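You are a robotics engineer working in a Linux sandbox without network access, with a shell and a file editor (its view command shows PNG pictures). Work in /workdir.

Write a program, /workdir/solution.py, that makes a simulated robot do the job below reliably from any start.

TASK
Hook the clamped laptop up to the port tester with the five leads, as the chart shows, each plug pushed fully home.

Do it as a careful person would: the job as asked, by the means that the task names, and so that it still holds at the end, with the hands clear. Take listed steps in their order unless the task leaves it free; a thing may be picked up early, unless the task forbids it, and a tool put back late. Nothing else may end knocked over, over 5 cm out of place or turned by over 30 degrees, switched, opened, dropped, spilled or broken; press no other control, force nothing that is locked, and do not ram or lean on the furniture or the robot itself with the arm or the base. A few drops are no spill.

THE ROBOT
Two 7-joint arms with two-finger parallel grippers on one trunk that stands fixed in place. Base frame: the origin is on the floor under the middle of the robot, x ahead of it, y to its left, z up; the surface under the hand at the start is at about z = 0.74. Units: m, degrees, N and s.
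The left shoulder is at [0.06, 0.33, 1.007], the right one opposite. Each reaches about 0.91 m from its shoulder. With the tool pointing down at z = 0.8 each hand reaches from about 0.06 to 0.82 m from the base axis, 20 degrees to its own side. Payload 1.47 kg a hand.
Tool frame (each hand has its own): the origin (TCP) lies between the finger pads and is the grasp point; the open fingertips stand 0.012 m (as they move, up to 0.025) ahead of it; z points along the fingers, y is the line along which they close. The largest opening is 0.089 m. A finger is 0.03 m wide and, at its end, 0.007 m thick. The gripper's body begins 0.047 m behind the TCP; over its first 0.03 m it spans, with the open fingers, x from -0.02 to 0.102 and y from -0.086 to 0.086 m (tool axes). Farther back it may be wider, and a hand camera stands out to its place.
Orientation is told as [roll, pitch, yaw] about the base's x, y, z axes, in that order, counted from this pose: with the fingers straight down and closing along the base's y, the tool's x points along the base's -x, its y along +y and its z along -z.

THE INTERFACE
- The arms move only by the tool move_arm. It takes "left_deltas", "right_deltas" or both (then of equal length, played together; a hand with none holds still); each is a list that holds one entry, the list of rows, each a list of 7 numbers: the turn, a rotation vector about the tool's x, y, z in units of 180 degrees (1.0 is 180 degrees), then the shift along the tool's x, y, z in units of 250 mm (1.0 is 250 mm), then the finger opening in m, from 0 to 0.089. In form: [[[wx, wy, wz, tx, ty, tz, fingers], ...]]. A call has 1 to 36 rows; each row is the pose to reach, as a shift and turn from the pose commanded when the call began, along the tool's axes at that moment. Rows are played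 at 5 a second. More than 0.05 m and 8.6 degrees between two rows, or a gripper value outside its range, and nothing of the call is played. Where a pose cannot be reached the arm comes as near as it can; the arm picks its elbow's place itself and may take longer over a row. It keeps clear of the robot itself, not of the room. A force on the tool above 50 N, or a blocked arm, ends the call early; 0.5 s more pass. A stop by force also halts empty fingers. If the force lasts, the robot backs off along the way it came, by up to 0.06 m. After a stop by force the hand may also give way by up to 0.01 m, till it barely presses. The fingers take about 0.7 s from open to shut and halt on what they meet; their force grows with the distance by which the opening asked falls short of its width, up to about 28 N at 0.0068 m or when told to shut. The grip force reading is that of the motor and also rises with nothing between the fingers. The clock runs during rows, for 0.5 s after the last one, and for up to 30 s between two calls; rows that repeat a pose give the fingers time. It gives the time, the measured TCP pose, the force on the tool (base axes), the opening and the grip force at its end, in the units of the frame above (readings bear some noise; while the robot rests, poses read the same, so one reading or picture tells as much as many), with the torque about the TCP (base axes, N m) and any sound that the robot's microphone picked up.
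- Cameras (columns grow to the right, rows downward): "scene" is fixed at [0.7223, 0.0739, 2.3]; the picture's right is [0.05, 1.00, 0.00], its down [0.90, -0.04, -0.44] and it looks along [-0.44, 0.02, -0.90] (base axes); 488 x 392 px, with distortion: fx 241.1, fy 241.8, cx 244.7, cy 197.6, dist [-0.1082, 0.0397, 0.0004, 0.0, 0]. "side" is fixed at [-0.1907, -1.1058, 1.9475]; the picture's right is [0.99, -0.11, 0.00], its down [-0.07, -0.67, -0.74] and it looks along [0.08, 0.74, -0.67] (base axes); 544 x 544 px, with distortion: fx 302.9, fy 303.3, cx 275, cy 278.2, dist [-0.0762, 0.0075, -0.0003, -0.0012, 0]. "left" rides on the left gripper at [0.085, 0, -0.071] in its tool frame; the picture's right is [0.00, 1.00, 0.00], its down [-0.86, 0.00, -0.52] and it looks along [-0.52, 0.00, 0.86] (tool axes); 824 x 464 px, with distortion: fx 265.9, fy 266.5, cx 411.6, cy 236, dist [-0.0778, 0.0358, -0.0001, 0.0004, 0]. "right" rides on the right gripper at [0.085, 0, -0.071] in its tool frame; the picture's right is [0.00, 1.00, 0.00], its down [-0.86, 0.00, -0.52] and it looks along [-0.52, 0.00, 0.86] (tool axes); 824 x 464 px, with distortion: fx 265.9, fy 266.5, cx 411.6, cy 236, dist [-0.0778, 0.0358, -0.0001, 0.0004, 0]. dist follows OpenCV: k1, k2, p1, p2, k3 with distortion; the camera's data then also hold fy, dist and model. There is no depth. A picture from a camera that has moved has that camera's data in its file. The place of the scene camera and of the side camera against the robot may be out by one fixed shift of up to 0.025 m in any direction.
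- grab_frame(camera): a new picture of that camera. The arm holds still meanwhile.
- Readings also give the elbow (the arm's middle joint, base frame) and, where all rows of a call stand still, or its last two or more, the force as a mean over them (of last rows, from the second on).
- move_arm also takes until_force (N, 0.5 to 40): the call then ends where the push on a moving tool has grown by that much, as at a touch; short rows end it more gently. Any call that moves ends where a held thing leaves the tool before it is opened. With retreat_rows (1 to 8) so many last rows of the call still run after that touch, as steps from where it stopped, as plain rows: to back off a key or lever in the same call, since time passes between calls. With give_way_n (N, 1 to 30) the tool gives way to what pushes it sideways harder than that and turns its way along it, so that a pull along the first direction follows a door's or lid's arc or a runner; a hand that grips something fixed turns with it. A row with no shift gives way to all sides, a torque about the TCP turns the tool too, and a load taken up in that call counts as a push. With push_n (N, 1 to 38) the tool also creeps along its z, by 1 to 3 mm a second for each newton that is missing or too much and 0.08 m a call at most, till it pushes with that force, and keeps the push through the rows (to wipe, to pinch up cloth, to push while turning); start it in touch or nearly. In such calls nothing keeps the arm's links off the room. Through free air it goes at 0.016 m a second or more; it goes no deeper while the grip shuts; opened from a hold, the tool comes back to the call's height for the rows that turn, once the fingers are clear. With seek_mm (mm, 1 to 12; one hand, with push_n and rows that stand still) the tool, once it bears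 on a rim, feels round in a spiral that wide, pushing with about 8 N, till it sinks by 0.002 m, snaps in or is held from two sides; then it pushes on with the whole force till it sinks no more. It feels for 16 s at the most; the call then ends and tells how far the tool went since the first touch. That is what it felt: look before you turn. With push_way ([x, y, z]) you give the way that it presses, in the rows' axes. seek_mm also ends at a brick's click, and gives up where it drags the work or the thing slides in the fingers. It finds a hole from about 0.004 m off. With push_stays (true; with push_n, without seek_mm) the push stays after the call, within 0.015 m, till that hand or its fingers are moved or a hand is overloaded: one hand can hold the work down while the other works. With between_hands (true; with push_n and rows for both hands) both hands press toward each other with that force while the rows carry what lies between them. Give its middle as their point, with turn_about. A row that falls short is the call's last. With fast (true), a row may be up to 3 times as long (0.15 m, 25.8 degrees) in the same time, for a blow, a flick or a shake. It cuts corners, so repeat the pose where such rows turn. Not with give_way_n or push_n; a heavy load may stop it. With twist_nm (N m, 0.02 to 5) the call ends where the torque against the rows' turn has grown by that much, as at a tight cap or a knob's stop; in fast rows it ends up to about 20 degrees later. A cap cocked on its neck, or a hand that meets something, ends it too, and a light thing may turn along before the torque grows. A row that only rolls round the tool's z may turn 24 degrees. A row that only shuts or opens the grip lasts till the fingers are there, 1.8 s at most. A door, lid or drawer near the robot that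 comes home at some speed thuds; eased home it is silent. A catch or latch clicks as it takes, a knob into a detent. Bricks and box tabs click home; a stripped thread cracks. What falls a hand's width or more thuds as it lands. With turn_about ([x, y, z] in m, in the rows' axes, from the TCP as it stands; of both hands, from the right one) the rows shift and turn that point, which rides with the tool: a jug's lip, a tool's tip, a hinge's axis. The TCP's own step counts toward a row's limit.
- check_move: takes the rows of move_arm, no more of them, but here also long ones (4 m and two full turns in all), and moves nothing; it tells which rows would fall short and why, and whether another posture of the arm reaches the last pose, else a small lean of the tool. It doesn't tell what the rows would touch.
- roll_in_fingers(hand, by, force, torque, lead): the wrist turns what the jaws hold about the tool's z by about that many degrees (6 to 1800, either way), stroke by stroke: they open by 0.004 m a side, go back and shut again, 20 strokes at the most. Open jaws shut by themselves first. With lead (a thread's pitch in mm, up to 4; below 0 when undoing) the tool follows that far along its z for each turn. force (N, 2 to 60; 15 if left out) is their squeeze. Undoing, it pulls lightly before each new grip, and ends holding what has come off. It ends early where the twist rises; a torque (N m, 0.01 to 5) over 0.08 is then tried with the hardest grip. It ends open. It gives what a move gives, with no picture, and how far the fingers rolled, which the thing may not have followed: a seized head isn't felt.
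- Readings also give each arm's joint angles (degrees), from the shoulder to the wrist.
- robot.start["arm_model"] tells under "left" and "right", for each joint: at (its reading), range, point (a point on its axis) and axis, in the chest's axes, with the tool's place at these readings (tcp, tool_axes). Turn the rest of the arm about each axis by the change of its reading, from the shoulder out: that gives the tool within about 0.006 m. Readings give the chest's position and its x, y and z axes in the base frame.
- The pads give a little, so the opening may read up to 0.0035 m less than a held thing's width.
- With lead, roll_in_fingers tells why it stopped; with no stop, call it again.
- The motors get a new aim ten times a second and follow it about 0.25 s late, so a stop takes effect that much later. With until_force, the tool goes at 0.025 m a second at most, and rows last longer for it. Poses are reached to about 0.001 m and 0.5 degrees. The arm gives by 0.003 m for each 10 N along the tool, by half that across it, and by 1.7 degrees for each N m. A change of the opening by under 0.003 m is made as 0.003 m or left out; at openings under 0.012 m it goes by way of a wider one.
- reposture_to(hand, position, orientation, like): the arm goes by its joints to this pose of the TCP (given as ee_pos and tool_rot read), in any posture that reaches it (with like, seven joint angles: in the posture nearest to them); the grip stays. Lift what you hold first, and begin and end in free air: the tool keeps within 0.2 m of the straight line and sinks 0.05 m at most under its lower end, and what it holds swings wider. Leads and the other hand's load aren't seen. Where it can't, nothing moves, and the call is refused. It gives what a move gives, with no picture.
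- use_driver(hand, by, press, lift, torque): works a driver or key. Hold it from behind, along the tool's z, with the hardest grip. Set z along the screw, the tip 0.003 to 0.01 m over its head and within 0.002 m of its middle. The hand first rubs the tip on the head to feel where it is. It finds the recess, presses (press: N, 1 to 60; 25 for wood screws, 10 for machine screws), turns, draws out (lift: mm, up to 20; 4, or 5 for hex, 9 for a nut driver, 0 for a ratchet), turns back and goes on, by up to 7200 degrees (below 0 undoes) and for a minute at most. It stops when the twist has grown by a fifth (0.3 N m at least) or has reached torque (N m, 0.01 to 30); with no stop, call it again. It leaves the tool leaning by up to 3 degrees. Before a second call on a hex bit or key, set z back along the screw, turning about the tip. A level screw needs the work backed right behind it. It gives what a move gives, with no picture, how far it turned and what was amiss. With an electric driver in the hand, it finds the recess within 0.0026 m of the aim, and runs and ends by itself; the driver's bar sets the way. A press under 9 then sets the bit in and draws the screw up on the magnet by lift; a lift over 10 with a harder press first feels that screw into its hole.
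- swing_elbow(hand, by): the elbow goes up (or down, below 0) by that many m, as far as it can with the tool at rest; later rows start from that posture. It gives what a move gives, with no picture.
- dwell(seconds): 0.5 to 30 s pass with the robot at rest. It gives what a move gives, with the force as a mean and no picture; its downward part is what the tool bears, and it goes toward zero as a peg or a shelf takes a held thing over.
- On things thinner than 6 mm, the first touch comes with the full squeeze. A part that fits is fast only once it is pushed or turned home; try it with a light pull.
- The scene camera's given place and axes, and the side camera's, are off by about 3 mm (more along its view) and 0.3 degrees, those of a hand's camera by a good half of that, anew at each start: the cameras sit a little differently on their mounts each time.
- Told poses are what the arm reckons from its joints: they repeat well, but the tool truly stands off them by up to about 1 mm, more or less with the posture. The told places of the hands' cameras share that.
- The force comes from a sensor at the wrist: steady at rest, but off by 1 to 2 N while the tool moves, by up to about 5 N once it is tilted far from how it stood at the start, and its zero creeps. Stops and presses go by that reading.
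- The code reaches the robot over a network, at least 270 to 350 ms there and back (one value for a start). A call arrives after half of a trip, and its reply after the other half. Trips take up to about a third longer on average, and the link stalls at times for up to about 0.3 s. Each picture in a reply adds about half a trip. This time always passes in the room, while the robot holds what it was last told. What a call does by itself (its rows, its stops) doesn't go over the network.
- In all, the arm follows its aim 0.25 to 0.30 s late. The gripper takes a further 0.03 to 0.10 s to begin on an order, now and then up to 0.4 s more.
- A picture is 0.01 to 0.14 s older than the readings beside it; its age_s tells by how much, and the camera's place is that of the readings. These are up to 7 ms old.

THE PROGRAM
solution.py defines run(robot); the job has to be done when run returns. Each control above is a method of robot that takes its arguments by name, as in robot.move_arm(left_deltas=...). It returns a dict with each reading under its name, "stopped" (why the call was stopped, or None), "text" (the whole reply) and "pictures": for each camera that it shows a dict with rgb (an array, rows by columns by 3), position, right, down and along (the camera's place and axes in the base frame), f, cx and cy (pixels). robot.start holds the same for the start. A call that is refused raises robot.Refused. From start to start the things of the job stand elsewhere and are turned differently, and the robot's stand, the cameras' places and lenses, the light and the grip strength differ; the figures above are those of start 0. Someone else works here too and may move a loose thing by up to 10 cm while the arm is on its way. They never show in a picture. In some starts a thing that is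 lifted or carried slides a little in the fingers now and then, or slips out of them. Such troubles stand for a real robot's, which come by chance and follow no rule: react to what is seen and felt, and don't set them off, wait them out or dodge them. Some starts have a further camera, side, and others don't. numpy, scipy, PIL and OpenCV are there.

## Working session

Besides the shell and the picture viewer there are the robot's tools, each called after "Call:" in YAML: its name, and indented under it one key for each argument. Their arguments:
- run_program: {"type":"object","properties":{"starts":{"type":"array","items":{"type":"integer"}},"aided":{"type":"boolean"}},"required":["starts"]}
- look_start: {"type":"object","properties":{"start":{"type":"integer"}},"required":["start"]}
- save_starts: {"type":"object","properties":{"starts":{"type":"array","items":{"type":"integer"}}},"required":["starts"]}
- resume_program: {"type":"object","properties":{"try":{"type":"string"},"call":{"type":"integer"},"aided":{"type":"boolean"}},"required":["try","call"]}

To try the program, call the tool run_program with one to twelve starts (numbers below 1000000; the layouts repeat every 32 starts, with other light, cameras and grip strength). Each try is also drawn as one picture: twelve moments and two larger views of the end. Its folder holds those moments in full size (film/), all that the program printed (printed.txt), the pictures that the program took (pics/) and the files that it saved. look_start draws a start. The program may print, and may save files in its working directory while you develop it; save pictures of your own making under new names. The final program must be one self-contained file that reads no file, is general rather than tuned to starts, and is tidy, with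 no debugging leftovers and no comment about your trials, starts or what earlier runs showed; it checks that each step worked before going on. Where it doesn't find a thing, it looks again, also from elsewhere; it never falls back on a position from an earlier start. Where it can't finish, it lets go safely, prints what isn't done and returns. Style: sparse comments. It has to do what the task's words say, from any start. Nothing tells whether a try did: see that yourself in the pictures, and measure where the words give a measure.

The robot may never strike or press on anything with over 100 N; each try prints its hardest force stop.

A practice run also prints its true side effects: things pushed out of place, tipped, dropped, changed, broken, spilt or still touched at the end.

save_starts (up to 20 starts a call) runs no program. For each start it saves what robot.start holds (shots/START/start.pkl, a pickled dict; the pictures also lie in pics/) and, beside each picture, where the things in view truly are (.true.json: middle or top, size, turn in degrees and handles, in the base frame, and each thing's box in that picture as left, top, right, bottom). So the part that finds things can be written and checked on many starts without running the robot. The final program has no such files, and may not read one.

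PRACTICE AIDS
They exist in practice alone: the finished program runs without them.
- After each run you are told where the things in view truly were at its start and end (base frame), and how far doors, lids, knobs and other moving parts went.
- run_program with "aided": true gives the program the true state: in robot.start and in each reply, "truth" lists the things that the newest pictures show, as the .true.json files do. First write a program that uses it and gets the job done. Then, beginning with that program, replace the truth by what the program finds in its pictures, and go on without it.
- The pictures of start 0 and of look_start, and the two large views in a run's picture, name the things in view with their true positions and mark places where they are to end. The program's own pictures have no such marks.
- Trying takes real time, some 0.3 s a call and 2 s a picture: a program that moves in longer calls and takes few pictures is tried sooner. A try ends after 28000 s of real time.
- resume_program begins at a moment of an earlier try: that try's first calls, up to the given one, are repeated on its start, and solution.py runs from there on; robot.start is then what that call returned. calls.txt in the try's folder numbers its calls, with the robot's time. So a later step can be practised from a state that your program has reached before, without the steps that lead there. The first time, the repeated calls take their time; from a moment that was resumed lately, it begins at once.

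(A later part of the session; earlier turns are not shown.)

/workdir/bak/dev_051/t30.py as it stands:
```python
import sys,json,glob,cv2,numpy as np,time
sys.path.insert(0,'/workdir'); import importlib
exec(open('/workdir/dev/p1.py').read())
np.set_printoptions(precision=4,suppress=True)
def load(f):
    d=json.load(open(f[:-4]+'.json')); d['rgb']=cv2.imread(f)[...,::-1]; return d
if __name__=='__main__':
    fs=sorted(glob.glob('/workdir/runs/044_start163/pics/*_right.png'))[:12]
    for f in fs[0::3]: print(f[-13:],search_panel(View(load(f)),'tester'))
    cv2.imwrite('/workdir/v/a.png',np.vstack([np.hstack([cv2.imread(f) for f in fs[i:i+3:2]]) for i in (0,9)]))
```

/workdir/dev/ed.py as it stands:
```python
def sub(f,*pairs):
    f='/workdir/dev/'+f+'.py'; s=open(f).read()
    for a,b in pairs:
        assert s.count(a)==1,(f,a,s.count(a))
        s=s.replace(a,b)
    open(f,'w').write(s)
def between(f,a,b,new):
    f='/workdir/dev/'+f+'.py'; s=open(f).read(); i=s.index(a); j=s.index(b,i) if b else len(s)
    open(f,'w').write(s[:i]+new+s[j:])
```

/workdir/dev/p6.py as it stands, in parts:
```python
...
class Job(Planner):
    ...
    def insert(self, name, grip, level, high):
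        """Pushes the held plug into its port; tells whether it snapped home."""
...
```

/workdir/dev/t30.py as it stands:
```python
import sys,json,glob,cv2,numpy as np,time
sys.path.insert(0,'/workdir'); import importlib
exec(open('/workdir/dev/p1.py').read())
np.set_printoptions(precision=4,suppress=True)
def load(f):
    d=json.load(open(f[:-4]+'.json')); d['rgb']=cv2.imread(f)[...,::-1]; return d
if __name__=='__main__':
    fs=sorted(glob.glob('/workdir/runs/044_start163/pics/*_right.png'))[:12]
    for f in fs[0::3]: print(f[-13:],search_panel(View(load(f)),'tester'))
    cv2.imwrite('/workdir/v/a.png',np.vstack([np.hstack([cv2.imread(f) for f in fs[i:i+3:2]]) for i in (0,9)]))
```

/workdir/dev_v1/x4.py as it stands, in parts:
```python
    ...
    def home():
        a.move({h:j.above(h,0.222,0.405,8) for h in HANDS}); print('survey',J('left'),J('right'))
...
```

```bash
cd /workdir; cat dev/p1.py dev/p3.py; sed -n '120,250p' dev/p4.py
```

```text
from collections import namedtuple

import cv2
import numpy as np
from scipy import ndimage, optimize
from scipy.spatial import distance
from scipy.spatial.transform import Rotation

TABLE = 0.74
PORT_HEIGHT = 0.042
PORT_PITCH = 0.033
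UP = np.array([0.0, 0.0, 1.0])

# Front panels in mm: label, label width, label height, port width, port height (0: round).
PANELS = {
    'laptop': dict(half=103.5, low=-10.5, high=16.5, label_at=11.5, ink=-1, ports=[
        ('DC IN', 22, 5.7, 6.5, 0), ('LAN', 17, 5.7, 13, 9), ('VIDEO', 25, 5.7, 15.2, 5.7),
        ('USB', 16.8, 5.7, 13.2, 5.7), ('PHONES', 26, 4.2, 4.5, 0), ('MIC', 14.5, 5.7, 4.5, 0)]),
    'tester': dict(half=122, low=-14, high=27, label_at=15.8, ink=1, ports=[
        ('12 V', 17.3, 6, 6.5, 0), ('19 V', 17, 6, 6.5, 0), ('LAN', 17.2, 6, 13, 9), ('VIDEO', 25.3, 6, 15.2, 5.7),
        ('USB A', 25.3, 6, 13.2, 5.7), ('USB B', 25.5, 6, 13.2, 5.7), ('LINE IN', 26, 5.4, 4.5, 0)]),
}


def heading(yaw):
    a = np.radians(yaw)
    return np.array([np.cos(a), np.sin(a), 0.0]), np.array([-np.sin(a), np.cos(a), 0.0])


class View:
    """A picture with its camera model."""

    def __init__(self, pic, shift=(0, 0, 0)):
        self.rgb = np.asarray(pic['rgb'], np.float32)
        u, _, vt = np.linalg.svd(np.array([pic['right'], pic['down'], pic['along']], float))
        self.axes = u @ vt
        self.origin = np.array(pic['position'], float) + np.asarray(shift) @ self.axes
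        self.focal = np.array([pic['f'], pic.get('fy', pic['f'])])
        self.centre = np.array([pic['cx'], pic['cy']])
        self.dist = np.array(pic.get('dist', [0] * 5), float)

    def project(self, points):
        q = (np.asarray(points, float) - self.origin) @ self.axes.T
        x, y = (q[..., i] / np.maximum(q[..., 2], 1e-4) for i in (0, 1))
        k1, k2, p1, p2, k3 = self.dist
        r = np.minimum(x * x + y * y, 5.0)
        s = 1 + r * (k1 + r * (k2 + r * k3))
        xy = [x * s + 2 * p1 * x * y + p2 * (r + 2 * x * x), y * s + p1 * (r + 2 * y * y) + 2 * p2 * x * y]
        return np.stack(xy, -1) * self.focal + self.centre

    def sample(self, points, image=None):
        uv = np.clip(self.project(points), -9999, 9999).astype(np.float32)
        image = self.rgb if image is None else image
        return cv2.remap(image, uv[..., 0], uv[..., 1], cv2.INTER_LINEAR, borderMode=cv2.BORDER_REPLICATE)


def panel_layers(name, res):
    """Drawings of a panel's labels, port rims and port holes, and their pixels' places (m)."""
    panel, k = PANELS[name], 10
    half = panel['half'] - 4
    size = (int((panel['high'] - panel['low']) * k), int(2 * half * k))
    layers = np.zeros((3,) + size, np.uint8)
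    for i, (text, tw, th, pw, ph) in enumerate(panel['ports']):
        cx = int((half + (i - (len(panel['ports']) - 1) / 2) * PORT_PITCH * 1000) * k)
        cy = int(panel['high'] * k)
        word = np.zeros((200, 900), np.uint8)
        cv2.putText(word, text, (20, 140), cv2.FONT_HERSHEY_SIMPLEX, 4, 255, 16)
        x, y, w, h = cv2.boundingRect(word)
        word = cv2.resize(word[y:y + h, x:x + w], (int(tw * k), int(th * k)), interpolation=cv2.INTER_AREA)
        y, x = cy - int((panel['label_at'] + th / 2) * k), cx - word.shape[1] // 2
        layers[0, y:y + word.shape[0], x:x + word.shape[1]] = word
        for layer, grow in ((1, 0.7), (2, 0)):
            a, b = int((pw / 2 + grow) * k), int((ph / 2 + grow) * k)
            if ph:
                layers[layer, cy - b:cy + b, cx - a:cx + a] = 255
            else:
                cv2.circle(layers[layer], (cx, cy), a, 255, -1)
    layers[1] -= layers[2]
    h, w = (round(s / k / 1000 / res) for s in size)
    across = (half - (np.arange(w) + 0.5) * size[1] / k / w) / 1000
    up = (panel['high'] - (np.arange(h) + 0.5) * size[0] / k / h) / 1000
    return [cv2.resize(l.astype(np.float32) / 255, (w, h), interpolation=cv2.INTER_AREA) for l in layers], across, up


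def panel_grid(pose, across, up):
    return pose[:3] + across[None, :, None] * heading(pose[3])[1] + up[:, None, None] * UP


def band(image, fine, coarse):
    return cv2.GaussianBlur(image, (0, 0), fine) - cv2.GaussianBlur(image, (0, 0), coarse)


def search_panel(view, name):
    """Match score and rough pose [x, y, z, yaw] of the middle of a panel's row of ports."""
    res = 0.0015
    (words, rims, holes), across, up = panel_layers(name, res)
    drawing = PANELS[name]['ink'] * words + 0.2 * rims - (0.1 if PANELS[name]['ink'] > 0 else 1) * holes
    pattern = band(cv2.GaussianBlur(drawing, (0, 0), 0.8), 1, 5)
    grey = np.sqrt(view.rgb.mean(2))
    wide = np.arange(0.6, -0.6, across[1] - across[0])
    best = (-1, None)
    for yaw in (0, -5, 5, -10, 10):
        for x in np.arange(0.5, 0.92, 0.003):
            pose = np.array([x, 0, TABLE + PORT_HEIGHT, yaw])
            strip = band(view.sample(panel_grid(pose, wide, up), grey), 1, 5)
            scores = cv2.matchTemplate(strip, pattern, cv2.TM_CCOEFF_NORMED)[0]
            i = int(scores.argmax())
            if scores[i] > best[0]:
                pose[:3] += (wide[i] - across[0]) * heading(yaw)[1]
                best = (float(scores[i]), pose)
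    return best


def fit_panel(view, name, pose):
    """Refines a panel's pose from a near view; gives the explained share of the picture and the pose."""
    layers, across, up = panel_layers(name, 0.0005)
    grey = view.rgb.mean(2)
    slot = np.round(across / PORT_PITCH + (len(PANELS[name]['ports']) - 1) / 2)
    scale = np.array([0.001, 0.001, 0.001, 0.3])
    for fine in (6, 3, 1.5):
        basis = [band(cv2.GaussianBlur(l * (slot == i), (0, 0), 1), fine, 4 * fine)[::2, ::2].ravel()
                 for l in layers for i in range(len(PANELS[name]['ports']))]
        q = np.linalg.qr(np.array(basis).T)[0]

        def rest(step):
            seen = band(view.sample(panel_grid(pose + step * scale, across, up), grey), fine, 4 * fine)
            seen = seen[::2, ::2].ravel().astype(float)
            seen /= np.linalg.norm(seen) + 1e-9
            return seen - q @ (q.T @ seen)

        for _ in range(6):
            slope = np.stack([(rest(e) - rest(-e)) / 0.6 for e in 0.3 * np.eye(4)], 1)
            step = -np.linalg.lstsq(slope, rest(np.zeros(4)), rcond=None)[0]
            pose = pose + np.clip(step, -3, 3) * scale
    return 1 - float(np.sum(rest(np.zeros(4)) ** 2)), pose


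def finger_edges():
    """Points on the outline of the open fingers, and the way out of it at each (tool frame)."""
    points, ways = [], []
    for side in (1, -1):
        for a, b, way in (((-15, 44.5, -16), (-15, 44.5, 7), (-2, 0, 0)), ((-10, 44.5, 11.8), (10, 44.5, 11.8), (0, 0, 2)),
                          ((15, 51.7, -4), (15, 51.7, 8), (0, 1, 0)), ((15, 47, 11.2), (15, 50.5, 11.2), (0, 0, 1))):
            points += list(np.linspace(a, b, 16) * [1, side, 1])
            ways += [np.multiply(way, [1, side, 1])] * 16
    return np.array(points) / 1000, np.array(ways) / 1000


def mounting_shift(pic):
    """How far a hand camera truly sits from its told place (camera axes), by the open fingers in its picture."""
    view = View(pic)
    tilt = np.array([[0, 1, 0], [-0.856, 0, -0.517], [-0.517, 0, 0.856]])
    points, ways = finger_edges()
    points, ways = view.origin + (points - CAMERA) @ tilt.T @ view.axes, ways @ tilt.T @ view.axes
    grey = np.clip(view.rgb.mean(2), 0, np.median(view.rgb))

    def contrast(shifts, reach):
        places = points - (shifts @ view.axes)[:, None]
        return (view.sample(places + reach * ways, grey) - view.sample(places - reach * ways, grey)).mean(1)

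    shift = np.zeros(3)
    cube = np.mgrid[-5:6, -5:6, -5:6].reshape(3, -1).T
    for step, reach in ((0.0012, 0.9), (0.0003, 0.5), (0.0001, 0.4)):
        tries = shift + step * cube
        scores = contrast(tries, reach)
        shift = tries[scores.argmax()]
    return float(scores.max() / np.median(view.rgb)), shift
        turns, share = np.array([-27, -18, -9, 0, 9, 18, 27]), np.where(shun, 0, self.share[name])
        paths, yaws, sums = np.array([[start]]), np.array([yaw + 180.0]), np.zeros((1, 1))
        for _ in range(steps):
            ahead = yaws[:, None] + turns
            points = paths[:, -1:] + CORD_STEP * way(ahead)
            totals = sums[:, -1:] + np.minimum(self.at(share, points), 0.8) - 0.25 - (turns / 45) ** 2
            order = np.argsort(-totals.ravel())
            states = (np.round(points / 0.0015) @ [1e6, 1e3] + np.round(ahead / 18) % 20).ravel()[order]
            i, j = np.unravel_index(order[np.sort(np.unique(states, return_index=True)[1])[:300]], totals.shape)
            paths = np.concatenate([paths[i], points[i, j][:, None]], 1)
            yaws, sums = ahead[i, j], np.c_[sums[i], totals[i, j]]
        lost = (np.maximum.accumulate(sums[0]) - sums[0] > 2.5) | np.r_[False, paths[0, 1:, 0] < self.low[0]]
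        return paths[0, :max(sums[0, :lost.argmax() if lost.any() else None].argmax(), 1) + 1]

    def outline(self, lead, place, yaw, eye):
        """Points just inside and just outside a plug's outline, as it is seen from the eye."""
        ahead, left = way(yaw), way(yaw + 90)
        rims = []
        for a, b, out in (((-0.4, 0.5), (0.4, 0.5), left), ((-0.4, -0.5), (0.4, -0.5), -left),
                          ((0.5, -0.4), (0.5, 0.4), ahead), ((-0.5, 0.45), (-0.5, 0.32), -ahead), ((-0.5, -0.45), (-0.5, -0.32), -ahead)):
            rim = place + np.linspace(a, b, 8 if a[0] == -0.5 else 16) * [BODY, lead.width] @ np.array([ahead, left])
            z = lead.height - 0.0005 if (place - eye[:2]) @ out > 0 else 0.0005
            rims.append((eye[:2] + (rim - eye[:2]) * (eye[2] - TABLE - 0.003) / (eye[2] - TABLE - z), out))
        for side in (left, -left):
            rims.append((place - np.linspace(0.018, 0.032, 8)[:, None] * ahead + np.linspace(0.0035, 0.002, 8)[:, None] * side, side))
        return [np.concatenate([rim + reach * out for rim, out in rims]) for reach in (-0.0013, 0.0013)]

    def refine(self, name, lead, place, yaw):
        eye = min(self.eyes, key=lambda e: np.linalg.norm(e[:2] - place))
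        share = cv2.GaussianBlur(self.share[name], (0, 0), 0.0007 / self.res)

        def misfit(step):
            inner, outer = self.outline(lead, place + step[:2] / 1000, yaw + 3 * step[2], eye)
            return np.mean(self.at(share, outer) - self.at(share, inner))

        best = optimize.minimize(misfit, np.zeros(3), method='Nelder-Mead',
                                 options=dict(initial_simplex=np.r_[-np.ones((1, 3)), 2 * np.eye(3) - 0.5], xatol=0.05))
        return place + best.x[:2] / 1000, wrap(yaw + 3 * best.x[2]), -best.fun

    def stray_cord(self, name, known):
        """The whole run of a lead's cord through its clearest stretch outside the known mask, or None."""
        cells = np.moveaxis(np.mgrid[-20:21, -20:21], 0, -1) * self.res
        scores, yaws = [], np.arange(0, 180, 10)
        for yaw in yaws:
            along, across = np.abs(cells @ way(yaw)), np.abs(cells @ way(yaw + 90))
            core, sides = (along < 0.018) & (across < 0.0015), (along < 0.018) & (np.abs(across - 0.007) < 0.0015)
            scores.append(cv2.filter2D(self.share[name], -1, core / core.sum() - sides / sides.sum()) * ~known)
        k, i, j = np.unravel_index(np.argmax(scores), np.shape(scores))
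        if scores[k][i, j] > 0.35:
            back, forth = (self.trace(name, self.grid[i, j], yaws[k] + turn, CORD_STEPS) for turn in (0, 180))
            return np.r_[back[::-1], forth[1:]]

    def plugs(self, name):
        """The plugs of a lead that lie on the bench, the surest first."""
        shrink = max(1, round(0.0015 / self.res))
        share = cv2.GaussianBlur(self.share[name], (0, 0), 0.4 * shrink)[::shrink, ::shrink]
        reach = int(0.042 / self.res / shrink)
        cells = np.moveaxis(np.mgrid[-reach:reach + 1, -reach:reach + 1], 0, -1) * self.res * shrink
        scores, lies = [], [(lead, yaw) for lead in stances(name) for yaw in range(-180, 180, 10)]
        for lead, yaw in lies:
            along, across = cells @ way(yaw) - 0.001, np.abs(cells @ way(yaw + 90))
            body = (np.abs(along) < BODY / 2) & (across < lead.width / 2)
            stub = (along < -BODY / 2) & (along > -0.036) & (across < 0.002)
            rim = (np.abs(along) < BODY / 2 + 0.008) & (across < lead.width / 2 + 0.009) & (across > lead.width / 2 + 0.003)
            rim |= (along < -0.02) & (along > -0.03) & (across > 0.006) & (across < 0.012)
            nose = (along > BODY / 2 + 0.011) & (along < BODY / 2 + 0.02) & (across < 0.005)
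            kernel = 0.75 * body / body.sum() + 0.25 * stub / stub.sum() - 0.8 * rim / rim.sum() - 0.3 * nose / nose.sum()
            scores.append(cv2.filter2D(share, -1, kernel, borderType=cv2.BORDER_CONSTANT) - 0.1 * (lead != LEADS[name]))
        best, lie = np.max(scores, 0), np.argmax(scores, 0)
        found = []
        while best.max() > 0.58 and len(found) < 3:
            i, j = np.unravel_index(best.argmax(), best.shape)
            lead, yaw = lies[lie[i, j]]
            place, yaw, contrast = self.refine(name, lead, self.grid[i * shrink, j * shrink], yaw)
            cord = self.trace(name, place - (BODY / 2 + BOOT) * way(yaw), yaw)
            offsets = self.grid[::shrink, ::shrink] - place
            best[(np.abs(offsets @ way(yaw)) < 0.03) & (np.abs(offsets @ way(yaw + 90)) < LEADS[name].width * 0.8)] = 0
            best[i, j] = 0
            runs_on = length(cord - cord[0]).max() > 0.03 or cord[-1, 0] < self.low[0] + 0.008
            if contrast > 0.22 and runs_on and np.mean(self.at(length(self.logs), cord[:8]) > 0.15) > 0.6:
                body = patch(place, yaw, np.linspace(-0.012, 0.012, 9), lead.width * np.array([-0.3, 0, 0.3]))
                bare = self.at(self.share[name], body).reshape(9, 3).mean(1).min() > 0.6
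                found.append(Plug(place, yaw, cord, bool(bare and contrast > 0.26)))
        return found

    def part(self, name, plugs):
        """A lead's plugs, with one cord traced anew if it has run onto the other."""
        if len(plugs) < 2 or np.sum(distance.cdist(plugs[0].cord[:48], plugs[1].cord[:48]).min(0) < 0.003) < 8:
            return plugs
        anew = [plug._replace(cord=self.trace(name, plug.cord[0], plug.yaw, shun=self.tube(other.cord[:52], 0.003)))
                for plug, other in (plugs, plugs[::-1])]
        return max([plugs[0], anew[1]], [anew[0], plugs[1]], key=lambda pair: sum(len(plug.cord) for plug in pair))

    def beneath(self, name, cord, other, other_cord):
        """The places where one cord passes under another."""
        runs = [np.linspace(c[:-1], c[1:], 4, endpoint=False, axis=1).reshape(-1, 2) for c in (cord, other_cord)]
        gaps = distance.cdist(*runs).min(1)
        labels, count = ndimage.label(gaps < 0.002)
        places = runs[0][[i for i, in ndimage.minimum_position(gaps, labels, range(1, count + 1))]]
        seen = np.stack([self.at(self.logs[..., k], places) for k in range(3)], -1)
        return list(places[length(seen - np.log(LEADS[other].tint)) < length(seen - np.log(LEADS[name].tint))])


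def fit_plug(view, lead, place, yaw):
    """Refines a plug's place and yaw by its edges in a near view; also gives how well they show."""
    tint = np.log(lead.tint)
    hue = tint - tint.mean() * (tint.std() > 0.01)
    tone = np.log(view.rgb + 5) @ (hue / (hue @ hue)).astype(np.float32)
    half, side, top = BODY / 2, lead.width / 2, lead.height - 0.0004
    # The shaded rear face goes with a dark body, and stands out from a white one.
    rear = top if min(lead.tint) > 1 else 0.001
    edges = [((half, -0.8 * side, top), (half, 0.8 * side, top), (1, 0, 0), 12)]
    for s in (1, -1):
        z = top if s * (view.origin[:2] - place) @ way(yaw + 90) < side else 0.001
        edges += [((-0.8 * half, s * side, z), (0.8 * half, s * side, z), (0, s, 0), 12),
                  ((-half, s * 0.9 * side, rear), (-half, s * 0.0045, rear), (-1, 0, 0), 6)]
    rim = np.concatenate([np.linspace(a, b, count) for a, b, _, count in edges])
    out = np.concatenate([[edge[2]] * edge[3] for edge in edges])
    pose = np.r_[place, yaw]
    cube = np.mgrid[-10:11, -8:9, -6:7].reshape(3, -1).T
    for step, reach in ((0.001, 0.0012), (0.0002, 0.0008)):
        tries = pose + np.c_[step * cube[:, :2] @ [way(yaw), way(yaw + 90)], 2000 * step * cube[:, 2]]
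        axes = np.stack([way(tries[:, 2]), way(tries[:, 2] + 90)], 1)
        inner, outer = (view.sample(np.dstack([tries[:, None, :2] + p[:, :2] @ axes, np.tile(TABLE + p[:, 2], (len(tries), 1))]), tone)
                        for p in (rim - reach * out, rim + reach * out))
        scores = np.tanh(2 * (inner - outer)).mean(1)
        pose = tries[scores.argmax()]
    return pose[:2], pose[2], scores.max()
```

```bash
cd /workdir; cat runs/054_start16/log.txt | cut -c1-200; cat dev/x22.py; ls runs/054_start16 runs/054_start16/pics
```

```text
0 t=367 call 3 drag data c1.6 left (0.07 0.33 1)>(0.23 0.28 10)
  reposture left
1 t=395 call 15 drag data c1.5 left (0.15 0.20 41)>(0.31 0.13 33)
2 t=423 call 26 relay data c1.5 (0.21 0.20 36) ('left', 0, -15)  >(0.23 0.00 -35)
    fit_plug 0.74 

def run(robot):
    global MOST_STEPS
    MOST_STEPS = STEPS
    j = Dbg(Spy(robot)); s = STATE
    j.shift = {k: np.array(v) for k, v in s['shift'].items()}; j.panel = {k: np.array(v) for k, v in s['panel'].items()}; j.filled = set(map(tuple, s['filled']))
    for n, h in j.filled: j.seats[n, h] = (np.r_[j.port(n, h) - [0.033, 0], 0.8045], attitude(0, LEAN))
    try: j.work()
    except Exception: log(traceback.format_exc()); j.story += ' EXC'
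    print(len(j.filled), 'filled', j.story)
runs/054_start16:
calls.txt
film
film.png
log.txt
m00.png
m01.png
m02.png
m03.png
pics
printed.txt
s00.pkl
s01.pkl
s02.pkl
s03.pkl
solution.py

runs/054_start16/pics:
202_left.json
202_left.png
203_right.json
203_right.png
215_left.json
215_left.png
216_right.json
216_right.png
227_left.json
227_left.png
228_right.json
228_right.png
230_left.json
230_left.png
243_left.json
243_left.png
244_right.json
244_right.png
```

```bash
cd /workdir; cat > /tmp/e.py <<'EOF'
import sys; sys.path.insert(0,'dev')
from ed import *
sub('p1',("from collections import namedtuple\n", '"""Hooks the laptop up to the port tester: maps the bench, frees one plug at a time and pushes it home."""\nfrom collections import namedtuple\n'))
EOF
python /tmp/e.py; cat dev/p1.py dev/p2.py dev/p3.py dev/p4.py dev/p5.py dev/p6.py > solution.py; python -m pyflakes solution.py 2>&1 | head; python - <<'EOF'
import ast,re,collections
src=open('/workdir/solution.py').read()
t=ast.parse(src)
names=[n.name for n in ast.walk(t) if isinstance(n,(ast.FunctionDef,ast.ClassDef))]+[x.id for n in t.body if isinstance(n,ast.Assign) for x in n.targets]
for n in names:
    if len(re.findall(r'\b'+n+r'\b',src))<2: print('unused',n)
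print(len(src.splitlines()), max(map(len,src.splitlines())))
print([ (i+1,l.strip()) for i,l in enumerate(src.splitlines()) if '#' in l])
for f in ast.walk(t):
    if isinstance(f,ast.FunctionDef):
        st={x.id for x in ast.walk(f) if isinstance(x,ast.Name) and isinstance(x.ctx,ast.Store)}|{a.arg for a in f.args.args}
        ld={x.id for x in ast.walk(f) if isinstance(x,ast.Name) and isinstance(x.ctx,ast.Load)}
        if st-ld-{'_','self'}: print(f.name, st-ld)
EOF
mkdir -p bak/dev_055; cp dev/p?.py bak/dev_055/
```

```text
python3.13: No module named pyflakes
1159 148
[(15, '# Front panels in mm: label, label width, label height, port width, port height (0: round).'), (237, "# The chart: each lead's two ports, with its plug's measures (m) and its tint against the bench."), (251, "# A plug's place is the middle of its body; its cord is traced from the boot on."), (337, '# On a glaring bench, lighter things are clipped: stretch what is left of their lead.'), (463, '# The shaded rear face goes with a dark body, and stands out from a white one.'), (502, "# A grip is the hand, the turn of its tool against the plug, its lean, how far behind the plug's middle it takes hold,"), (503, '# and how far ahead of that the fingers come down to slide in round the plug.'), (689, '# Shadows and metal come close to black and white.'), (992, '# Coming from behind leaves the cord trailing, not folded under the plug.'), (1042, '# With the plug held too near its nose, the fingers meet the panel first.'), (1074, '# A second plug is carried high to take its cord over the bench, unless that would lift another cord along.'), (1129, '# A tug on a cord can ease a plug out of its latch and leave it in its port.')]
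drag {'name'}
```

```bash
cd /workdir; python -c "
import random; r=random.SystemRandom(); s=[r.randrange(200,1000000) for _ in range(4)]; print(s,[x%32 for x in s])"; python -c "import solution"
```

```text
[206381, 891911, 842802, 893601] [13, 7, 18, 1]
```

Call:
run_program:
  starts: [24,25,26,27,28,29,30,31,206381,891911,842802,893601]

```text
start 24: the program ran to its end; ended at 866 s after 401 calls; force stops 0; side effects: none; picture: runs/055_start24/film.png
truly, at the start (base frame, m): power lead middle [0.479, 0.183, 0.745]; power plug middle [0.615, 0.167, 0.746], turned -114.0 degrees; power plug middle [0.594, 0.108, 0.746], turned -105.0 degrees; network lead middle [0.536, -0.326, 0.743]; network plug middle [0.636, -0.229, 0.747], turned -58.0 degrees; network plug middle [0.667, -0.278, 0.747], turned -58.0 degrees; video lead middle [0.458, 0.038, 0.744]; video plug middle [0.589, -0.004, 0.746], turned -120.0 degrees; video plug middle [0.56, -0.054, 0.746], turned -120.0 degrees; data lead middle [0.535, 0.204, 0.743]; data plug middle [0.637, 0.295, 0.745], turned -62.0 degrees; data plug middle [0.666, 0.245, 0.745], turned -61.0 degrees; sound lead middle [0.536, -0.034, 0.743]; sound plug middle [0.675, -0.052, 0.745], turned -109.0 degrees; sound plug middle [0.656, -0.107, 0.745], turned -109.0 degrees; swab tube middle [0.725, -0.387, 0.784], turned -90.0 degrees
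truly, at the end (base frame, m): power lead middle [0.619, 0.08, 0.76]; power plug middle [0.72, 0.243, 0.781], turned -90.0 degrees; power plug middle [0.721, -0.084, 0.781], turned -90.0 degrees; network lead middle [0.619, 0.046, 0.761]; network plug middle [0.722, 0.21, 0.782], turned -90.0 degrees; network plug middle [0.722, -0.117, 0.782], turned -90.0 degrees; video lead middle [0.62, 0.013, 0.76]; video plug middle [0.72, 0.176, 0.782], turned -89.0 degrees; video plug middle [0.72, -0.15, 0.782], turned -88.0 degrees; data lead middle [0.63, -0.036, 0.764]; data plug middle [0.72, 0.143, 0.782], turned -90.0 degrees; data plug middle [0.72, -0.216, 0.781], turned -90.0 degrees; sound lead middle [0.63, -0.07, 0.76]; sound plug middle [0.723, 0.111, 0.782], turned -89.0 degrees; sound plug middle [0.723, -0.249, 0.782], turned -91.0 degrees; swab tube middle [0.725, -0.387, 0.784], turned -90.0 degrees

start 25: the program ran to its end; ended at 743 s after 359 calls; force stops 0; side effects: none; picture: runs/055_start25/film.png
truly, at the start (base frame, m): power lead middle [0.36, 0.118, 0.743]; power plug middle [0.488, 0.167, 0.746], turned -81.0 degrees; power plug middle [0.497, 0.11, 0.746], turned -81.0 degrees; network lead middle [0.391, -0.258, 0.743]; network plug middle [0.529, -0.245, 0.747], turned -97.0 degrees; network plug middle [0.523, -0.303, 0.747], turned -97.0 degrees; video lead middle [0.457, -0.077, 0.746]; video plug middle [0.522, 0.048, 0.746], turned -43.0 degrees; video plug middle [0.562, 0.006, 0.747], turned -39.0 degrees; data lead middle [0.478, 0.245, 0.743]; data plug middle [0.601, 0.306, 0.745], turned -76.0 degrees; data plug middle [0.615, 0.25, 0.745], turned -76.0 degrees; sound lead middle [0.441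, -0.036, 0.743]; sound plug middle [0.577, -0.065, 0.745], turned -111.0 degrees; sound plug middle [0.555, -0.119, 0.745], turned -110.0 degrees
truly, at the end (base frame, m): power lead middle [0.519, 0.08, 0.76]; power plug middle [0.621, 0.242, 0.781], turned -90.0 degrees; power plug middle [0.621, -0.084, 0.782], turned -90.0 degrees; network lead middle [0.519, 0.046, 0.761]; network plug middle [0.622, 0.209, 0.781], turned -90.0 degrees; network plug middle [0.622, -0.117, 0.782], turned -90.0 degrees; video lead middle [0.52, 0.013, 0.76]; video plug middle [0.62, 0.176, 0.782], turned -90.0 degrees; video plug middle [0.62, -0.15, 0.782], turned -89.0 degrees; data lead middle [0.529, -0.037, 0.764]; data plug middle [0.62, 0.143, 0.781], turned -90.0 degrees; data plug middle [0.62, -0.216, 0.781], turned -90.0 degrees; sound lead middle [0.53, -0.07, 0.76]; sound plug middle [0.623, 0.11, 0.782], turned -89.0 degrees; sound plug middle [0.623, -0.249, 0.782], turned -90.0 degrees; swab tube middle [0.625, -0.387, 0.784], turned -90.0 degrees

start 26: the program ran to its end; ended at 1046 s after 478 calls; force stops 0; side effects: none; picture: runs/055_start26/film.png
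truly, at the start (base frame, m): power lead middle [0.302, -0.057, 0.741]; power plug middle [0.424, 0.006, 0.746], turned -74.0 degrees; power plug middle [0.439, -0.049, 0.746], turned -74.0 degrees; network lead middle [0.446, -0.418, 0.743]; network plug middle [0.548, -0.323, 0.747], turned -59.0 degrees; network plug middle [0.578, -0.373, 0.747], turned -59.0 degrees; video lead middle [0.465, -0.006, 0.743]; video plug middle [0.599, -0.034, 0.746], turned -114.0 degrees; video plug middle [0.576, -0.087, 0.746], turned -114.0 degrees; data lead middle [0.462, 0.304, 0.743]; data plug middle [0.586, 0.247, 0.745], turned -127.0 degrees; data plug middle [0.551, 0.2, 0.745], turned -127.0 degrees; sound lead middle [0.419, -0.228, 0.743]; sound plug middle [0.529, -0.142, 0.745], turned -63.0 degrees; sound plug middle [0.555, -0.193, 0.745], turned -63.0 degrees; swab tube middle [0.625, -0.437, 0.784], turned -90.0 degrees
truly, at the end (base frame, m): power lead middle [0.519, 0.03, 0.759]; power plug middle [0.62, 0.193, 0.782], turned -89.0 degrees; power plug middle [0.621, -0.134, 0.782], turned -90.0 degrees; network lead middle [0.519, -0.007, 0.764]; network plug middle [0.622, 0.16, 0.782], turned -90.0 degrees; network plug middle [0.622, -0.166, 0.782], turned -90.0 degrees; video lead middle [0.52, -0.036, 0.759]; video plug middle [0.62, 0.126, 0.782], turned -90.0 degrees; video plug middle [0.62, -0.199, 0.782], turned -90.0 degrees; data lead middle [0.53, -0.086, 0.763]; data plug middle [0.62, 0.093, 0.782], turned -90.0 degrees; data plug middle [0.62, -0.265, 0.782], turned -90.0 degrees; sound lead middle [0.53, -0.12, 0.762]; sound plug middle [0.623, 0.061, 0.782], turned -89.0 degrees; sound plug middle [0.623, -0.299, 0.782], turned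 -90.0 degrees; screen cloth middle [0.441, -0.238, 0.752], its own corners [[0.47, -0.055, 0.767], [0.443, -0.215, 0.741], [0.538, -0.375, 0.741], [0.327, -0.302, 0.741]], 38% lying open
Not right: the network lead is caught in something loose and has drawn it out of place.
Not right: the data lead is caught in something loose and has drawn it out of place.
Not right: the sound lead is caught in something loose and has drawn it out of place.

start 27: the program ran to its end; ended at 709 s after 346 calls; force stops 0; side effects: none; picture: runs/055_start27/film.png
truly, at the start (base frame, m): power lead middle [0.278, 0.204, 0.743]; power plug middle [0.415, 0.235, 0.746], turned -88.0 degrees; power plug middle [0.41, 0.177, 0.746], turned -90.0 degrees; network lead middle [0.385, -0.187, 0.743]; network plug middle [0.523, -0.169, 0.747], turned -94.0 degrees; network plug middle [0.519, -0.227, 0.747], turned -94.0 degrees; video lead middle [0.315, 0.095, 0.743]; video plug middle [0.451, 0.115, 0.746], turned -94.0 degrees; video plug middle [0.447, 0.057, 0.746], turned -94.0 degrees; data lead middle [0.272, 0.324, 0.742]; data plug middle [0.394, 0.377, 0.745], turned -73.0 degrees; data plug middle [0.413, 0.323, 0.745], turned -80.0 degrees; sound lead middle [0.344, -0.035, 0.743]; sound plug middle [0.482, -0.01, 0.745], turned -92.0 degrees; sound plug middle [0.48, -0.068, 0.745], turned -92.0 degrees; swab tube middle [0.575, -0.287, 0.784], turned -90.0 degrees
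truly, at the end (base frame, m): power lead middle [0.469, 0.179, 0.759]; power plug middle [0.571, 0.342, 0.782], turned -90.0 degrees; power plug middle [0.571, 0.016, 0.781], turned -91.0 degrees; network lead middle [0.468, 0.146, 0.763]; network plug middle [0.572, 0.309, 0.782], turned -90.0 degrees; network plug middle [0.572, -0.017, 0.782], turned -90.0 degrees; video lead middle [0.47, 0.112, 0.758]; video plug middle [0.57, 0.276, 0.782], turned -90.0 degrees; video plug middle [0.57, -0.05, 0.782], turned -89.0 degrees; data lead middle [0.48, 0.064, 0.763]; data plug middle [0.57, 0.243, 0.781], turned -90.0 degrees; data plug middle [0.57, -0.116, 0.781], turned -90.0 degrees; sound lead middle [0.48, 0.031, 0.762]; sound plug middle [0.573, 0.21, 0.782], turned -90.0 degrees; sound plug middle [0.573, -0.149, 0.782], turned -91.0 degrees; swab tube middle [0.575, -0.287, 0.784], turned -90.0 degrees

start 28: the program ran to its end; ended at 792 s after 376 calls; force stops 0; side effects: none; picture: runs/055_start28/film.png
truly, at the start (base frame, m): power lead middle [0.475, 0.104, 0.743]; power plug middle [0.608, 0.14, 0.746], turned -87.0 degrees; power plug middle [0.611, 0.082, 0.746], turned -87.0 degrees; network lead middle [0.477, -0.253, 0.743]; network plug middle [0.614, -0.228, 0.747], turned -92.0 degrees; network plug middle [0.612, -0.286, 0.747], turned -92.0 degrees; video lead middle [0.466, -0.007, 0.743]; video plug middle [0.603, -0.012, 0.746], turned -104.0 degrees; video plug middle [0.589, -0.068, 0.746], turned -104.0 degrees; data lead middle [0.579, 0.204, 0.743]; data plug middle [0.707, 0.175, 0.745], turned -106.0 degrees; data plug middle [0.691, 0.119, 0.745], turned -106.0 degrees; sound lead middle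 [0.55, -0.143, 0.743]; sound plug middle [0.684, -0.102, 0.745], turned -85.0 degrees; sound plug middle [0.689, -0.16, 0.745], turned -85.0 degrees; swab tube middle [0.725, -0.387, 0.784], turned -90.0 degrees
truly, at the end (base frame, m): power lead middle [0.619, 0.08, 0.759]; power plug middle [0.72, 0.243, 0.781], turned -90.0 degrees; power plug middle [0.721, -0.083, 0.782], turned -92.0 degrees; network lead middle [0.618, 0.046, 0.763]; network plug middle [0.722, 0.21, 0.782], turned -90.0 degrees; network plug middle [0.722, -0.116, 0.782], turned -90.0 degrees; video lead middle [0.62, 0.014, 0.758]; video plug middle [0.72, 0.176, 0.781], turned -90.0 degrees; video plug middle [0.72, -0.15, 0.782], turned -89.0 degrees; data lead middle [0.629, -0.034, 0.763]; data plug middle [0.72, 0.143, 0.781], turned -90.0 degrees; data plug middle [0.72, -0.216, 0.781], turned -90.0 degrees; sound lead middle [0.629, -0.069, 0.762]; sound plug middle [0.723, 0.111, 0.782], turned -89.0 degrees; sound plug middle [0.723, -0.249, 0.782], turned -90.0 degrees; swab tube middle [0.725, -0.387, 0.784], turned -90.0 degrees

start 29: the program ran to its end; ended at 803 s after 387 calls; force stops 0; side effects: none; picture: runs/055_start29/film.png
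truly, at the start (base frame, m): power lead middle [0.521, 0.146, 0.743]; power plug middle [0.658, 0.147, 0.746], turned -102.0 degrees; power plug middle [0.646, 0.09, 0.746], turned -102.0 degrees; network lead middle [0.538, -0.224, 0.743]; network plug middle [0.677, -0.234, 0.747], turned -106.0 degrees; network plug middle [0.66, -0.29, 0.747], turned -106.0 degrees; video lead middle [0.543, -0.077, 0.743]; video plug middle [0.643, 0.018, 0.746], turned -59.0 degrees; video plug middle [0.673, -0.032, 0.746], turned -60.0 degrees; data lead middle [0.422, 0.271, 0.742]; data plug middle [0.558, 0.283, 0.745], turned -97.0 degrees; data plug middle [0.551, 0.226, 0.745], turned -97.0 degrees; sound lead middle [0.521, -0.128, 0.744]; sound plug middle [0.657, -0.089, 0.746], turned -85.0 degrees; sound plug middle [0.658, -0.146, 0.745], turned -88.0 degrees
truly, at the end (base frame, m): power lead middle [0.619, 0.08, 0.758]; power plug middle [0.72, 0.243, 0.781], turned -90.0 degrees; power plug middle [0.721, -0.083, 0.782], turned -92.0 degrees; network lead middle [0.619, 0.046, 0.763]; network plug middle [0.722, 0.21, 0.782], turned -90.0 degrees; network plug middle [0.722, -0.116, 0.782], turned -90.0 degrees; video lead middle [0.621, 0.013, 0.761]; video plug middle [0.72, 0.176, 0.782], turned -90.0 degrees; video plug middle [0.72, -0.15, 0.782], turned -89.0 degrees; data lead middle [0.629, -0.04, 0.763]; data plug middle [0.72, 0.142, 0.782], turned -84.0 degrees; data plug middle [0.721, -0.216, 0.782], turned -90.0 degrees; sound lead middle [0.63, -0.07, 0.761]; sound plug middle [0.723, 0.111, 0.782], turned -90.0 degrees; sound plug middle [0.723, -0.249, 0.782], turned -90.0 degrees; swab tube middle [0.725, -0.387, 0.784], turned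 -90.0 degrees

start 30: the program ran to its end; ended at 953 s after 446 calls; force stops 0; side effects: none; picture: runs/055_start30/film.png
truly, at the start (base frame, m): power lead middle [0.418, 0.0, 0.743]; power plug middle [0.544, 0.054, 0.746], turned -79.0 degrees; power plug middle [0.556, -0.003, 0.746], turned -80.0 degrees; network lead middle [0.442, -0.372, 0.743]; network plug middle [0.554, -0.288, 0.747], turned -65.0 degrees; network plug middle [0.578, -0.34, 0.747], turned -65.0 degrees; video lead middle [0.413, -0.086, 0.746]; video plug middle [0.552, -0.106, 0.746], turned -107.0 degrees; video plug middle [0.527, -0.158, 0.746], turned -116.0 degrees; data lead middle [0.523, 0.088, 0.743]; data plug middle [0.625, 0.065, 0.745], turned -78.0 degrees; data plug middle [0.637, 0.008, 0.745], turned -78.0 degrees; sound lead middle [0.465, -0.117, 0.743]; sound plug middle [0.603, -0.161, 0.745], turned -119.0 degrees; sound plug middle [0.565, -0.206, 0.745], turned -116.0 degrees
truly, at the end (base frame, m): power lead middle [0.569, -0.02, 0.761]; power plug middle [0.671, 0.143, 0.781], turned -90.0 degrees; power plug middle [0.671, -0.184, 0.782], turned -90.0 degrees; network lead middle [0.569, -0.053, 0.762]; network plug middle [0.672, 0.11, 0.782], turned -90.0 degrees; network plug middle [0.673, -0.217, 0.782], turned -90.0 degrees; video lead middle [0.57, -0.087, 0.758]; video plug middle [0.67, 0.076, 0.782], turned -90.0 degrees; video plug middle [0.67, -0.25, 0.782], turned -90.0 degrees; data lead middle [0.594, -0.133, 0.755]; data plug middle [0.671, -0.316, 0.781], turned 90.0 degrees; data plug middle [0.67, 0.044, 0.781], turned -90.0 degrees; sound lead middle [0.579, -0.17, 0.761]; sound plug middle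 [0.673, 0.01, 0.782], turned -89.0 degrees; sound plug middle [0.673, -0.349, 0.782], turned -90.0 degrees; swab tube middle [0.675, -0.487, 0.784], turned -90.0 degrees

start 31: the program ran to its end; ended at 709 s after 347 calls; force stops 0; side effects: none; picture: runs/055_start31/film.png
truly, at the start (base frame, m): power lead middle [0.36, 0.079, 0.742]; power plug middle [0.497, 0.069, 0.746], turned -106.0 degrees; power plug middle [0.481, 0.014, 0.746], turned -106.0 degrees; network lead middle [0.401, -0.212, 0.744]; network plug middle [0.536, -0.177, 0.747], turned -87.0 degrees; network plug middle [0.538, -0.235, 0.747], turned -87.0 degrees; video lead middle [0.447, -0.05, 0.743]; video plug middle [0.573, 0.002, 0.746], turned -80.0 degrees; video plug middle [0.584, -0.055, 0.746], turned -80.0 degrees; data lead middle [0.502, 0.203, 0.743]; data plug middle [0.589, 0.309, 0.745], turned -52.0 degrees; data plug middle [0.625, 0.263, 0.745], turned -52.0 degrees; sound lead middle [0.472, -0.178, 0.743]; sound plug middle [0.601, -0.126, 0.745], turned -80.0 degrees; sound plug middle [0.612, -0.183, 0.745], turned -80.0 degrees; swab tube middle [0.675, -0.387, 0.784], turned -90.0 degrees
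truly, at the end (base frame, m): power lead middle [0.569, 0.079, 0.759]; power plug middle [0.671, 0.242, 0.782], turned -89.0 degrees; power plug middle [0.671, -0.084, 0.781], turned -90.0 degrees; network lead middle [0.569, 0.046, 0.761]; network plug middle [0.672, 0.209, 0.782], turned -90.0 degrees; network plug middle [0.673, -0.117, 0.782], turned -90.0 degrees; video lead middle [0.57, 0.013, 0.758]; video plug middle [0.67, 0.176, 0.782], turned -89.0 degrees; video plug middle [0.67, -0.15, 0.782], turned -90.0 degrees; data lead middle [0.58, -0.037, 0.764]; data plug middle [0.67, 0.143, 0.782], turned -90.0 degrees; data plug middle [0.67, -0.216, 0.781], turned -90.0 degrees; sound lead middle [0.579, -0.069, 0.763]; sound plug middle [0.673, 0.11, 0.782], turned -89.0 degrees; sound plug middle [0.673, -0.249, 0.782], turned -91.0 degrees; swab tube middle [0.675, -0.387, 0.784], turned -90.0 degrees

start 206381: the program ran to its end; ended at 950 s after 418 calls; force stops 0; side effects: none; picture: runs/055_start206381/film.png
truly, at the start (base frame, m): power lead middle [0.359, 0.096, 0.742]; power plug middle [0.492, 0.124, 0.746], turned -86.0 degrees; power plug middle [0.495, 0.07, 0.746], turned -87.0 degrees; network lead middle [0.468, -0.279, 0.743]; network plug middle [0.601, -0.236, 0.747], turned -84.0 degrees; network plug middle [0.607, -0.294, 0.747], turned -84.0 degrees; video lead middle [0.475, 0.026, 0.744]; video plug middle [0.611, 0.029, 0.746], turned -99.0 degrees; video plug middle [0.602, -0.028, 0.746], turned -99.0 degrees; data lead middle [0.493, 0.149, 0.743]; data plug middle [0.611, 0.183, 0.745], turned -67.0 degrees; data plug middle [0.634, 0.13, 0.745], turned -67.0 degrees; sound lead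 middle [0.492, -0.115, 0.743]; sound plug middle [0.631, -0.127, 0.745], turned -107.0 degrees; sound plug middle [0.614, -0.183, 0.745], turned -107.0 degrees
truly, at the end (base frame, m): power lead middle [0.568, 0.08, 0.759]; power plug middle [0.67, -0.083, 0.782], turned 87.0 degrees; power plug middle [0.671, 0.242, 0.782], turned 90.0 degrees; network lead middle [0.568, 0.046, 0.763]; network plug middle [0.672, 0.21, 0.782], turned -90.0 degrees; network plug middle [0.672, -0.117, 0.782], turned -90.0 degrees; video lead middle [0.57, 0.013, 0.757]; video plug middle [0.67, 0.176, 0.782], turned -90.0 degrees; video plug middle [0.67, -0.15, 0.782], turned -89.0 degrees; data lead middle [0.598, -0.041, 0.767]; data plug middle [0.67, -0.216, 0.782], turned 90.0 degrees; data plug middle [0.67, 0.143, 0.781], turned -90.0 degrees; sound lead middle [0.579, -0.068, 0.764]; sound plug middle [0.673, 0.11, 0.782], turned -89.0 degrees; sound plug middle [0.673, -0.249, 0.782], turned -91.0 degrees; swab tube middle [0.675, -0.387, 0.784], turned -90.0 degrees

start 891911: the program ran to its end; ended at 896 s after 419 calls; force stops 0; side effects: none; picture: runs/055_start891911/film.png
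truly, at the start (base frame, m): power lead middle [0.417, 0.219, 0.743]; power plug middle [0.549, 0.262, 0.746], turned -81.0 degrees; power plug middle [0.553, 0.2, 0.746], turned -83.0 degrees; network lead middle [0.492, -0.262, 0.743]; network plug middle [0.602, -0.176, 0.747], turned -64.0 degrees; network plug middle [0.628, -0.228, 0.747], turned -64.0 degrees; video lead middle [0.506, 0.069, 0.744]; video plug middle [0.618, 0.145, 0.746], turned -73.0 degrees; video plug middle [0.643, 0.092, 0.746], turned -71.0 degrees; data lead middle [0.526, 0.197, 0.744]; data plug middle [0.628, 0.277, 0.745], turned -71.0 degrees; data plug middle [0.666, 0.228, 0.745], turned -65.0 degrees; sound lead middle [0.46, 0.037, 0.744]; sound plug middle [0.6, 0.027, 0.746], turned -101.0 degrees; sound plug middle [0.584, -0.027, 0.745], turned -106.0 degrees
truly, at the end (base frame, m): power lead middle [0.569, 0.18, 0.76]; power plug middle [0.671, 0.342, 0.781], turned -90.0 degrees; power plug middle [0.671, 0.016, 0.782], turned -90.0 degrees; network lead middle [0.569, 0.14, 0.761]; network plug middle [0.672, 0.309, 0.782], turned -90.0 degrees; network plug middle [0.672, -0.017, 0.782], turned -90.0 degrees; video lead middle [0.6, 0.113, 0.762]; video plug middle [0.67, -0.05, 0.782], turned -90.0 degrees; video plug middle [0.67, 0.276, 0.782], turned -89.0 degrees; data lead middle [0.581, 0.06, 0.762]; data plug middle [0.67, 0.243, 0.781], turned -90.0 degrees; data plug middle [0.67, -0.116, 0.781], turned -90.0 degrees; sound lead middle [0.58, 0.031, 0.761]; sound plug middle [0.673, 0.21, 0.782], turned -89.0 degrees; sound plug middle [0.673, -0.149, 0.782], turned -90.0 degrees; screen cloth middle [0.487, -0.111, 0.748], its own corners [[0.528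, 0.09, 0.752], [0.495, -0.109, 0.741], [0.571, -0.276, 0.741], [0.342, -0.132, 0.741]], 50% lying open
Not right: the network lead is caught in something loose and has drawn it out of place.
Not right: the data lead is caught in something loose and has drawn it out of place.

start 842802: the program ran to its end; ended at 808 s after 379 calls; force stops 0; side effects: none; picture: runs/055_start842802/film.png
truly, at the start (base frame, m): power lead middle [0.494, 0.147, 0.743]; power plug middle [0.601, 0.159, 0.746], turned -62.0 degrees; power plug middle [0.628, 0.108, 0.746], turned -62.0 degrees; network lead middle [0.418, -0.184, 0.743]; network plug middle [0.537, -0.111, 0.747], turned -70.0 degrees; network plug middle [0.556, -0.165, 0.747], turned -70.0 degrees; video lead middle [0.387, 0.093, 0.743]; video plug middle [0.522, 0.117, 0.746], turned -92.0 degrees; video plug middle [0.52, 0.059, 0.746], turned -92.0 degrees; data lead middle [0.302, 0.34, 0.741]; data plug middle [0.437, 0.362, 0.745], turned -93.0 degrees; data plug middle [0.434, 0.304, 0.745], turned -93.0 degrees; sound lead middle [0.427, -0.074, 0.743]; sound plug middle [0.54, 0.008, 0.745], turned -66.0 degrees; sound plug middle [0.564, -0.045, 0.745], turned -66.0 degrees; swab tube middle [0.625, -0.287, 0.784], turned -90.0 degrees
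truly, at the end (base frame, m): power lead middle [0.544, 0.172, 0.767]; power plug middle [0.621, 0.017, 0.782], turned -91.0 degrees; power plug middle [0.62, 0.343, 0.782], turned 88.0 degrees; network lead middle [0.518, 0.146, 0.762]; network plug middle [0.622, 0.31, 0.782], turned -90.0 degrees; network plug middle [0.622, -0.017, 0.781], turned -90.0 degrees; video lead middle [0.519, 0.112, 0.76]; video plug middle [0.62, 0.276, 0.782], turned -89.0 degrees; video plug middle [0.62, -0.05, 0.782], turned -89.0 degrees; data lead middle [0.531, 0.064, 0.764]; data plug middle [0.62, 0.244, 0.782], turned -90.0 degrees; data plug middle [0.62, -0.116, 0.781], turned -90.0 degrees; sound lead middle [0.53, 0.031, 0.76]; sound plug middle [0.623, 0.21, 0.782], turned -89.0 degrees; sound plug middle [0.623, -0.149, 0.782], turned -91.0 degrees; swab tube middle [0.625, -0.287, 0.784], turned -90.0 degrees

start 893601: the program ran to its end; ended at 962 s after 445 calls; force stops 0; side effects: none; picture: runs/055_start893601/film.png
truly, at the start (base frame, m): power lead middle [0.471, 0.201, 0.744]; power plug middle [0.608, 0.199, 0.746], turned -101.0 degrees; power plug middle [0.596, 0.143, 0.746], turned -103.0 degrees; network lead middle [0.512, -0.278, 0.743]; network plug middle [0.621, -0.19, 0.747], turned -63.0 degrees; network plug middle [0.647, -0.242, 0.747], turned -63.0 degrees; video lead middle [0.509, 0.091, 0.743]; video plug middle [0.646, 0.086, 0.746], turned -104.0 degrees; video plug middle [0.632, 0.03, 0.746], turned -104.0 degrees; data lead middle [0.528, 0.253, 0.743]; data plug middle [0.65, 0.315, 0.745], turned -75.0 degrees; data plug middle [0.665, 0.259, 0.745], turned -75.0 degrees; sound lead middle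 [0.467, -0.067, 0.743]; sound plug middle [0.599, -0.023, 0.745], turned -83.0 degrees; sound plug middle [0.606, -0.08, 0.745], turned -83.0 degrees; swab tube middle [0.675, -0.337, 0.784], turned -90.0 degrees
truly, at the end (base frame, m): power lead middle [0.569, 0.13, 0.76]; power plug middle [0.67, 0.293, 0.782], turned -90.0 degrees; power plug middle [0.671, -0.034, 0.781], turned -91.0 degrees; network lead middle [0.568, 0.096, 0.763]; network plug middle [0.672, 0.259, 0.781], turned -90.0 degrees; network plug middle [0.672, -0.066, 0.782], turned -90.0 degrees; video lead middle [0.57, 0.064, 0.757]; video plug middle [0.67, 0.226, 0.781], turned -88.0 degrees; video plug middle [0.67, -0.099, 0.781], turned -90.0 degrees; data lead middle [0.58, 0.015, 0.764]; data plug middle [0.67, 0.193, 0.781], turned -90.0 degrees; data plug middle [0.67, -0.165, 0.781], turned -90.0 degrees; sound lead middle [0.58, -0.02, 0.761]; sound plug middle [0.673, 0.161, 0.782], turned -89.0 degrees; sound plug middle [0.673, -0.199, 0.782], turned -90.0 degrees; swab tube middle [0.675, -0.337, 0.784], turned -90.0 degrees
```

```bash
cd /workdir; cat dev/chk.py; ls runs/055_start26 runs/055_start26/pics | head -40; grep -c . runs/055_start29/calls.txt; grep -i "pop" runs/055_*/calls.txt | cut -c1-200
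```

```text
# chk.py RUNPREFIX : chart and start/end scene crops of every try
import sys,glob,cv2,numpy as np
sys.path.insert(0,'/workdir/dev')
from t30 import *
rows=[]
rs=sorted(glob.glob(f'/workdir/runs/{sys.argv[1]}_*'),key=lambda r:int(r.split('start')[1]))
for r in rs:
    num=lambda f:int(f.split('/')[-1].split('_')[0])
    L,R=(sorted(glob.glob(f'{r}/pics/*_{h}.png'),key=num) for h in ('left','right'))
    first=[f for f in R if np.abs(load(f)['position'][2]-1.145)<0.004]
    _,p=search_panel(View(load(R[0])),'tester')
    g=np.stack(np.meshgrid(np.arange(p[0]+.03,p[0]-.37,-.0025),np.arange(p[1]+.58,p[1]-.55,-.0025),[.745],indexing='ij'),-1)[:,:,0]
    def top(k):
        a,b=View(load(k[0])).sample(g),View(load(k[1])).sample(g); return np.where((g[...,1]>p[1]+.155)[...,None],a,b)
    firstL=[f for f in L if np.abs(load(f)['position'][2]-1.145)<0.004]
    sc=load(f'{r}/pics/000_scene.png')
    ims=[top((firstL[0],first[0])),top((firstL[-1],first[-1]))]
    row=np.hstack(ims)[...,::-1].astype(np.uint8).copy(); cv2.putText(row,r.split('start')[1],(3,20),0,.7,(0,0,255),2); rows.append(row)
h=(len(rows)+1)//2; rows+= [rows[0]*0]*(2*h-len(rows))
cv2.imwrite('/workdir/v/a.png',np.hstack([np.vstack(rows[:h]),np.vstack(rows[h:])]))
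ch=[]
for r in rs:
    im=cv2.imread(sorted(glob.glob(r+'/film/*'))[-1]) if 0 else cv2.imread(r+'/film.png')[600:1000,0:640]
    ch.append(im[150:330,430:580])
runs/055_start26:
calls.txt
film
film.png
pics
printed.txt
solution.py

runs/055_start26/pics:
000_left.json
000_left.png
000_right.json
000_right.png
000_scene.json
000_scene.png
000_side.json
000_side.png
002_left.json
002_left.png
003_right.json
003_right.png
006_left.json
006_left.png
007_right.json
007_right.png
013_left.json
013_left.png
014_right.json
014_right.png
027_left.json
027_left.png
029_right.json
029_right.png
032_left.json
032_left.png
047_left.json
047_left.png
048_right.json
048_right.png
051_right.json
387
```

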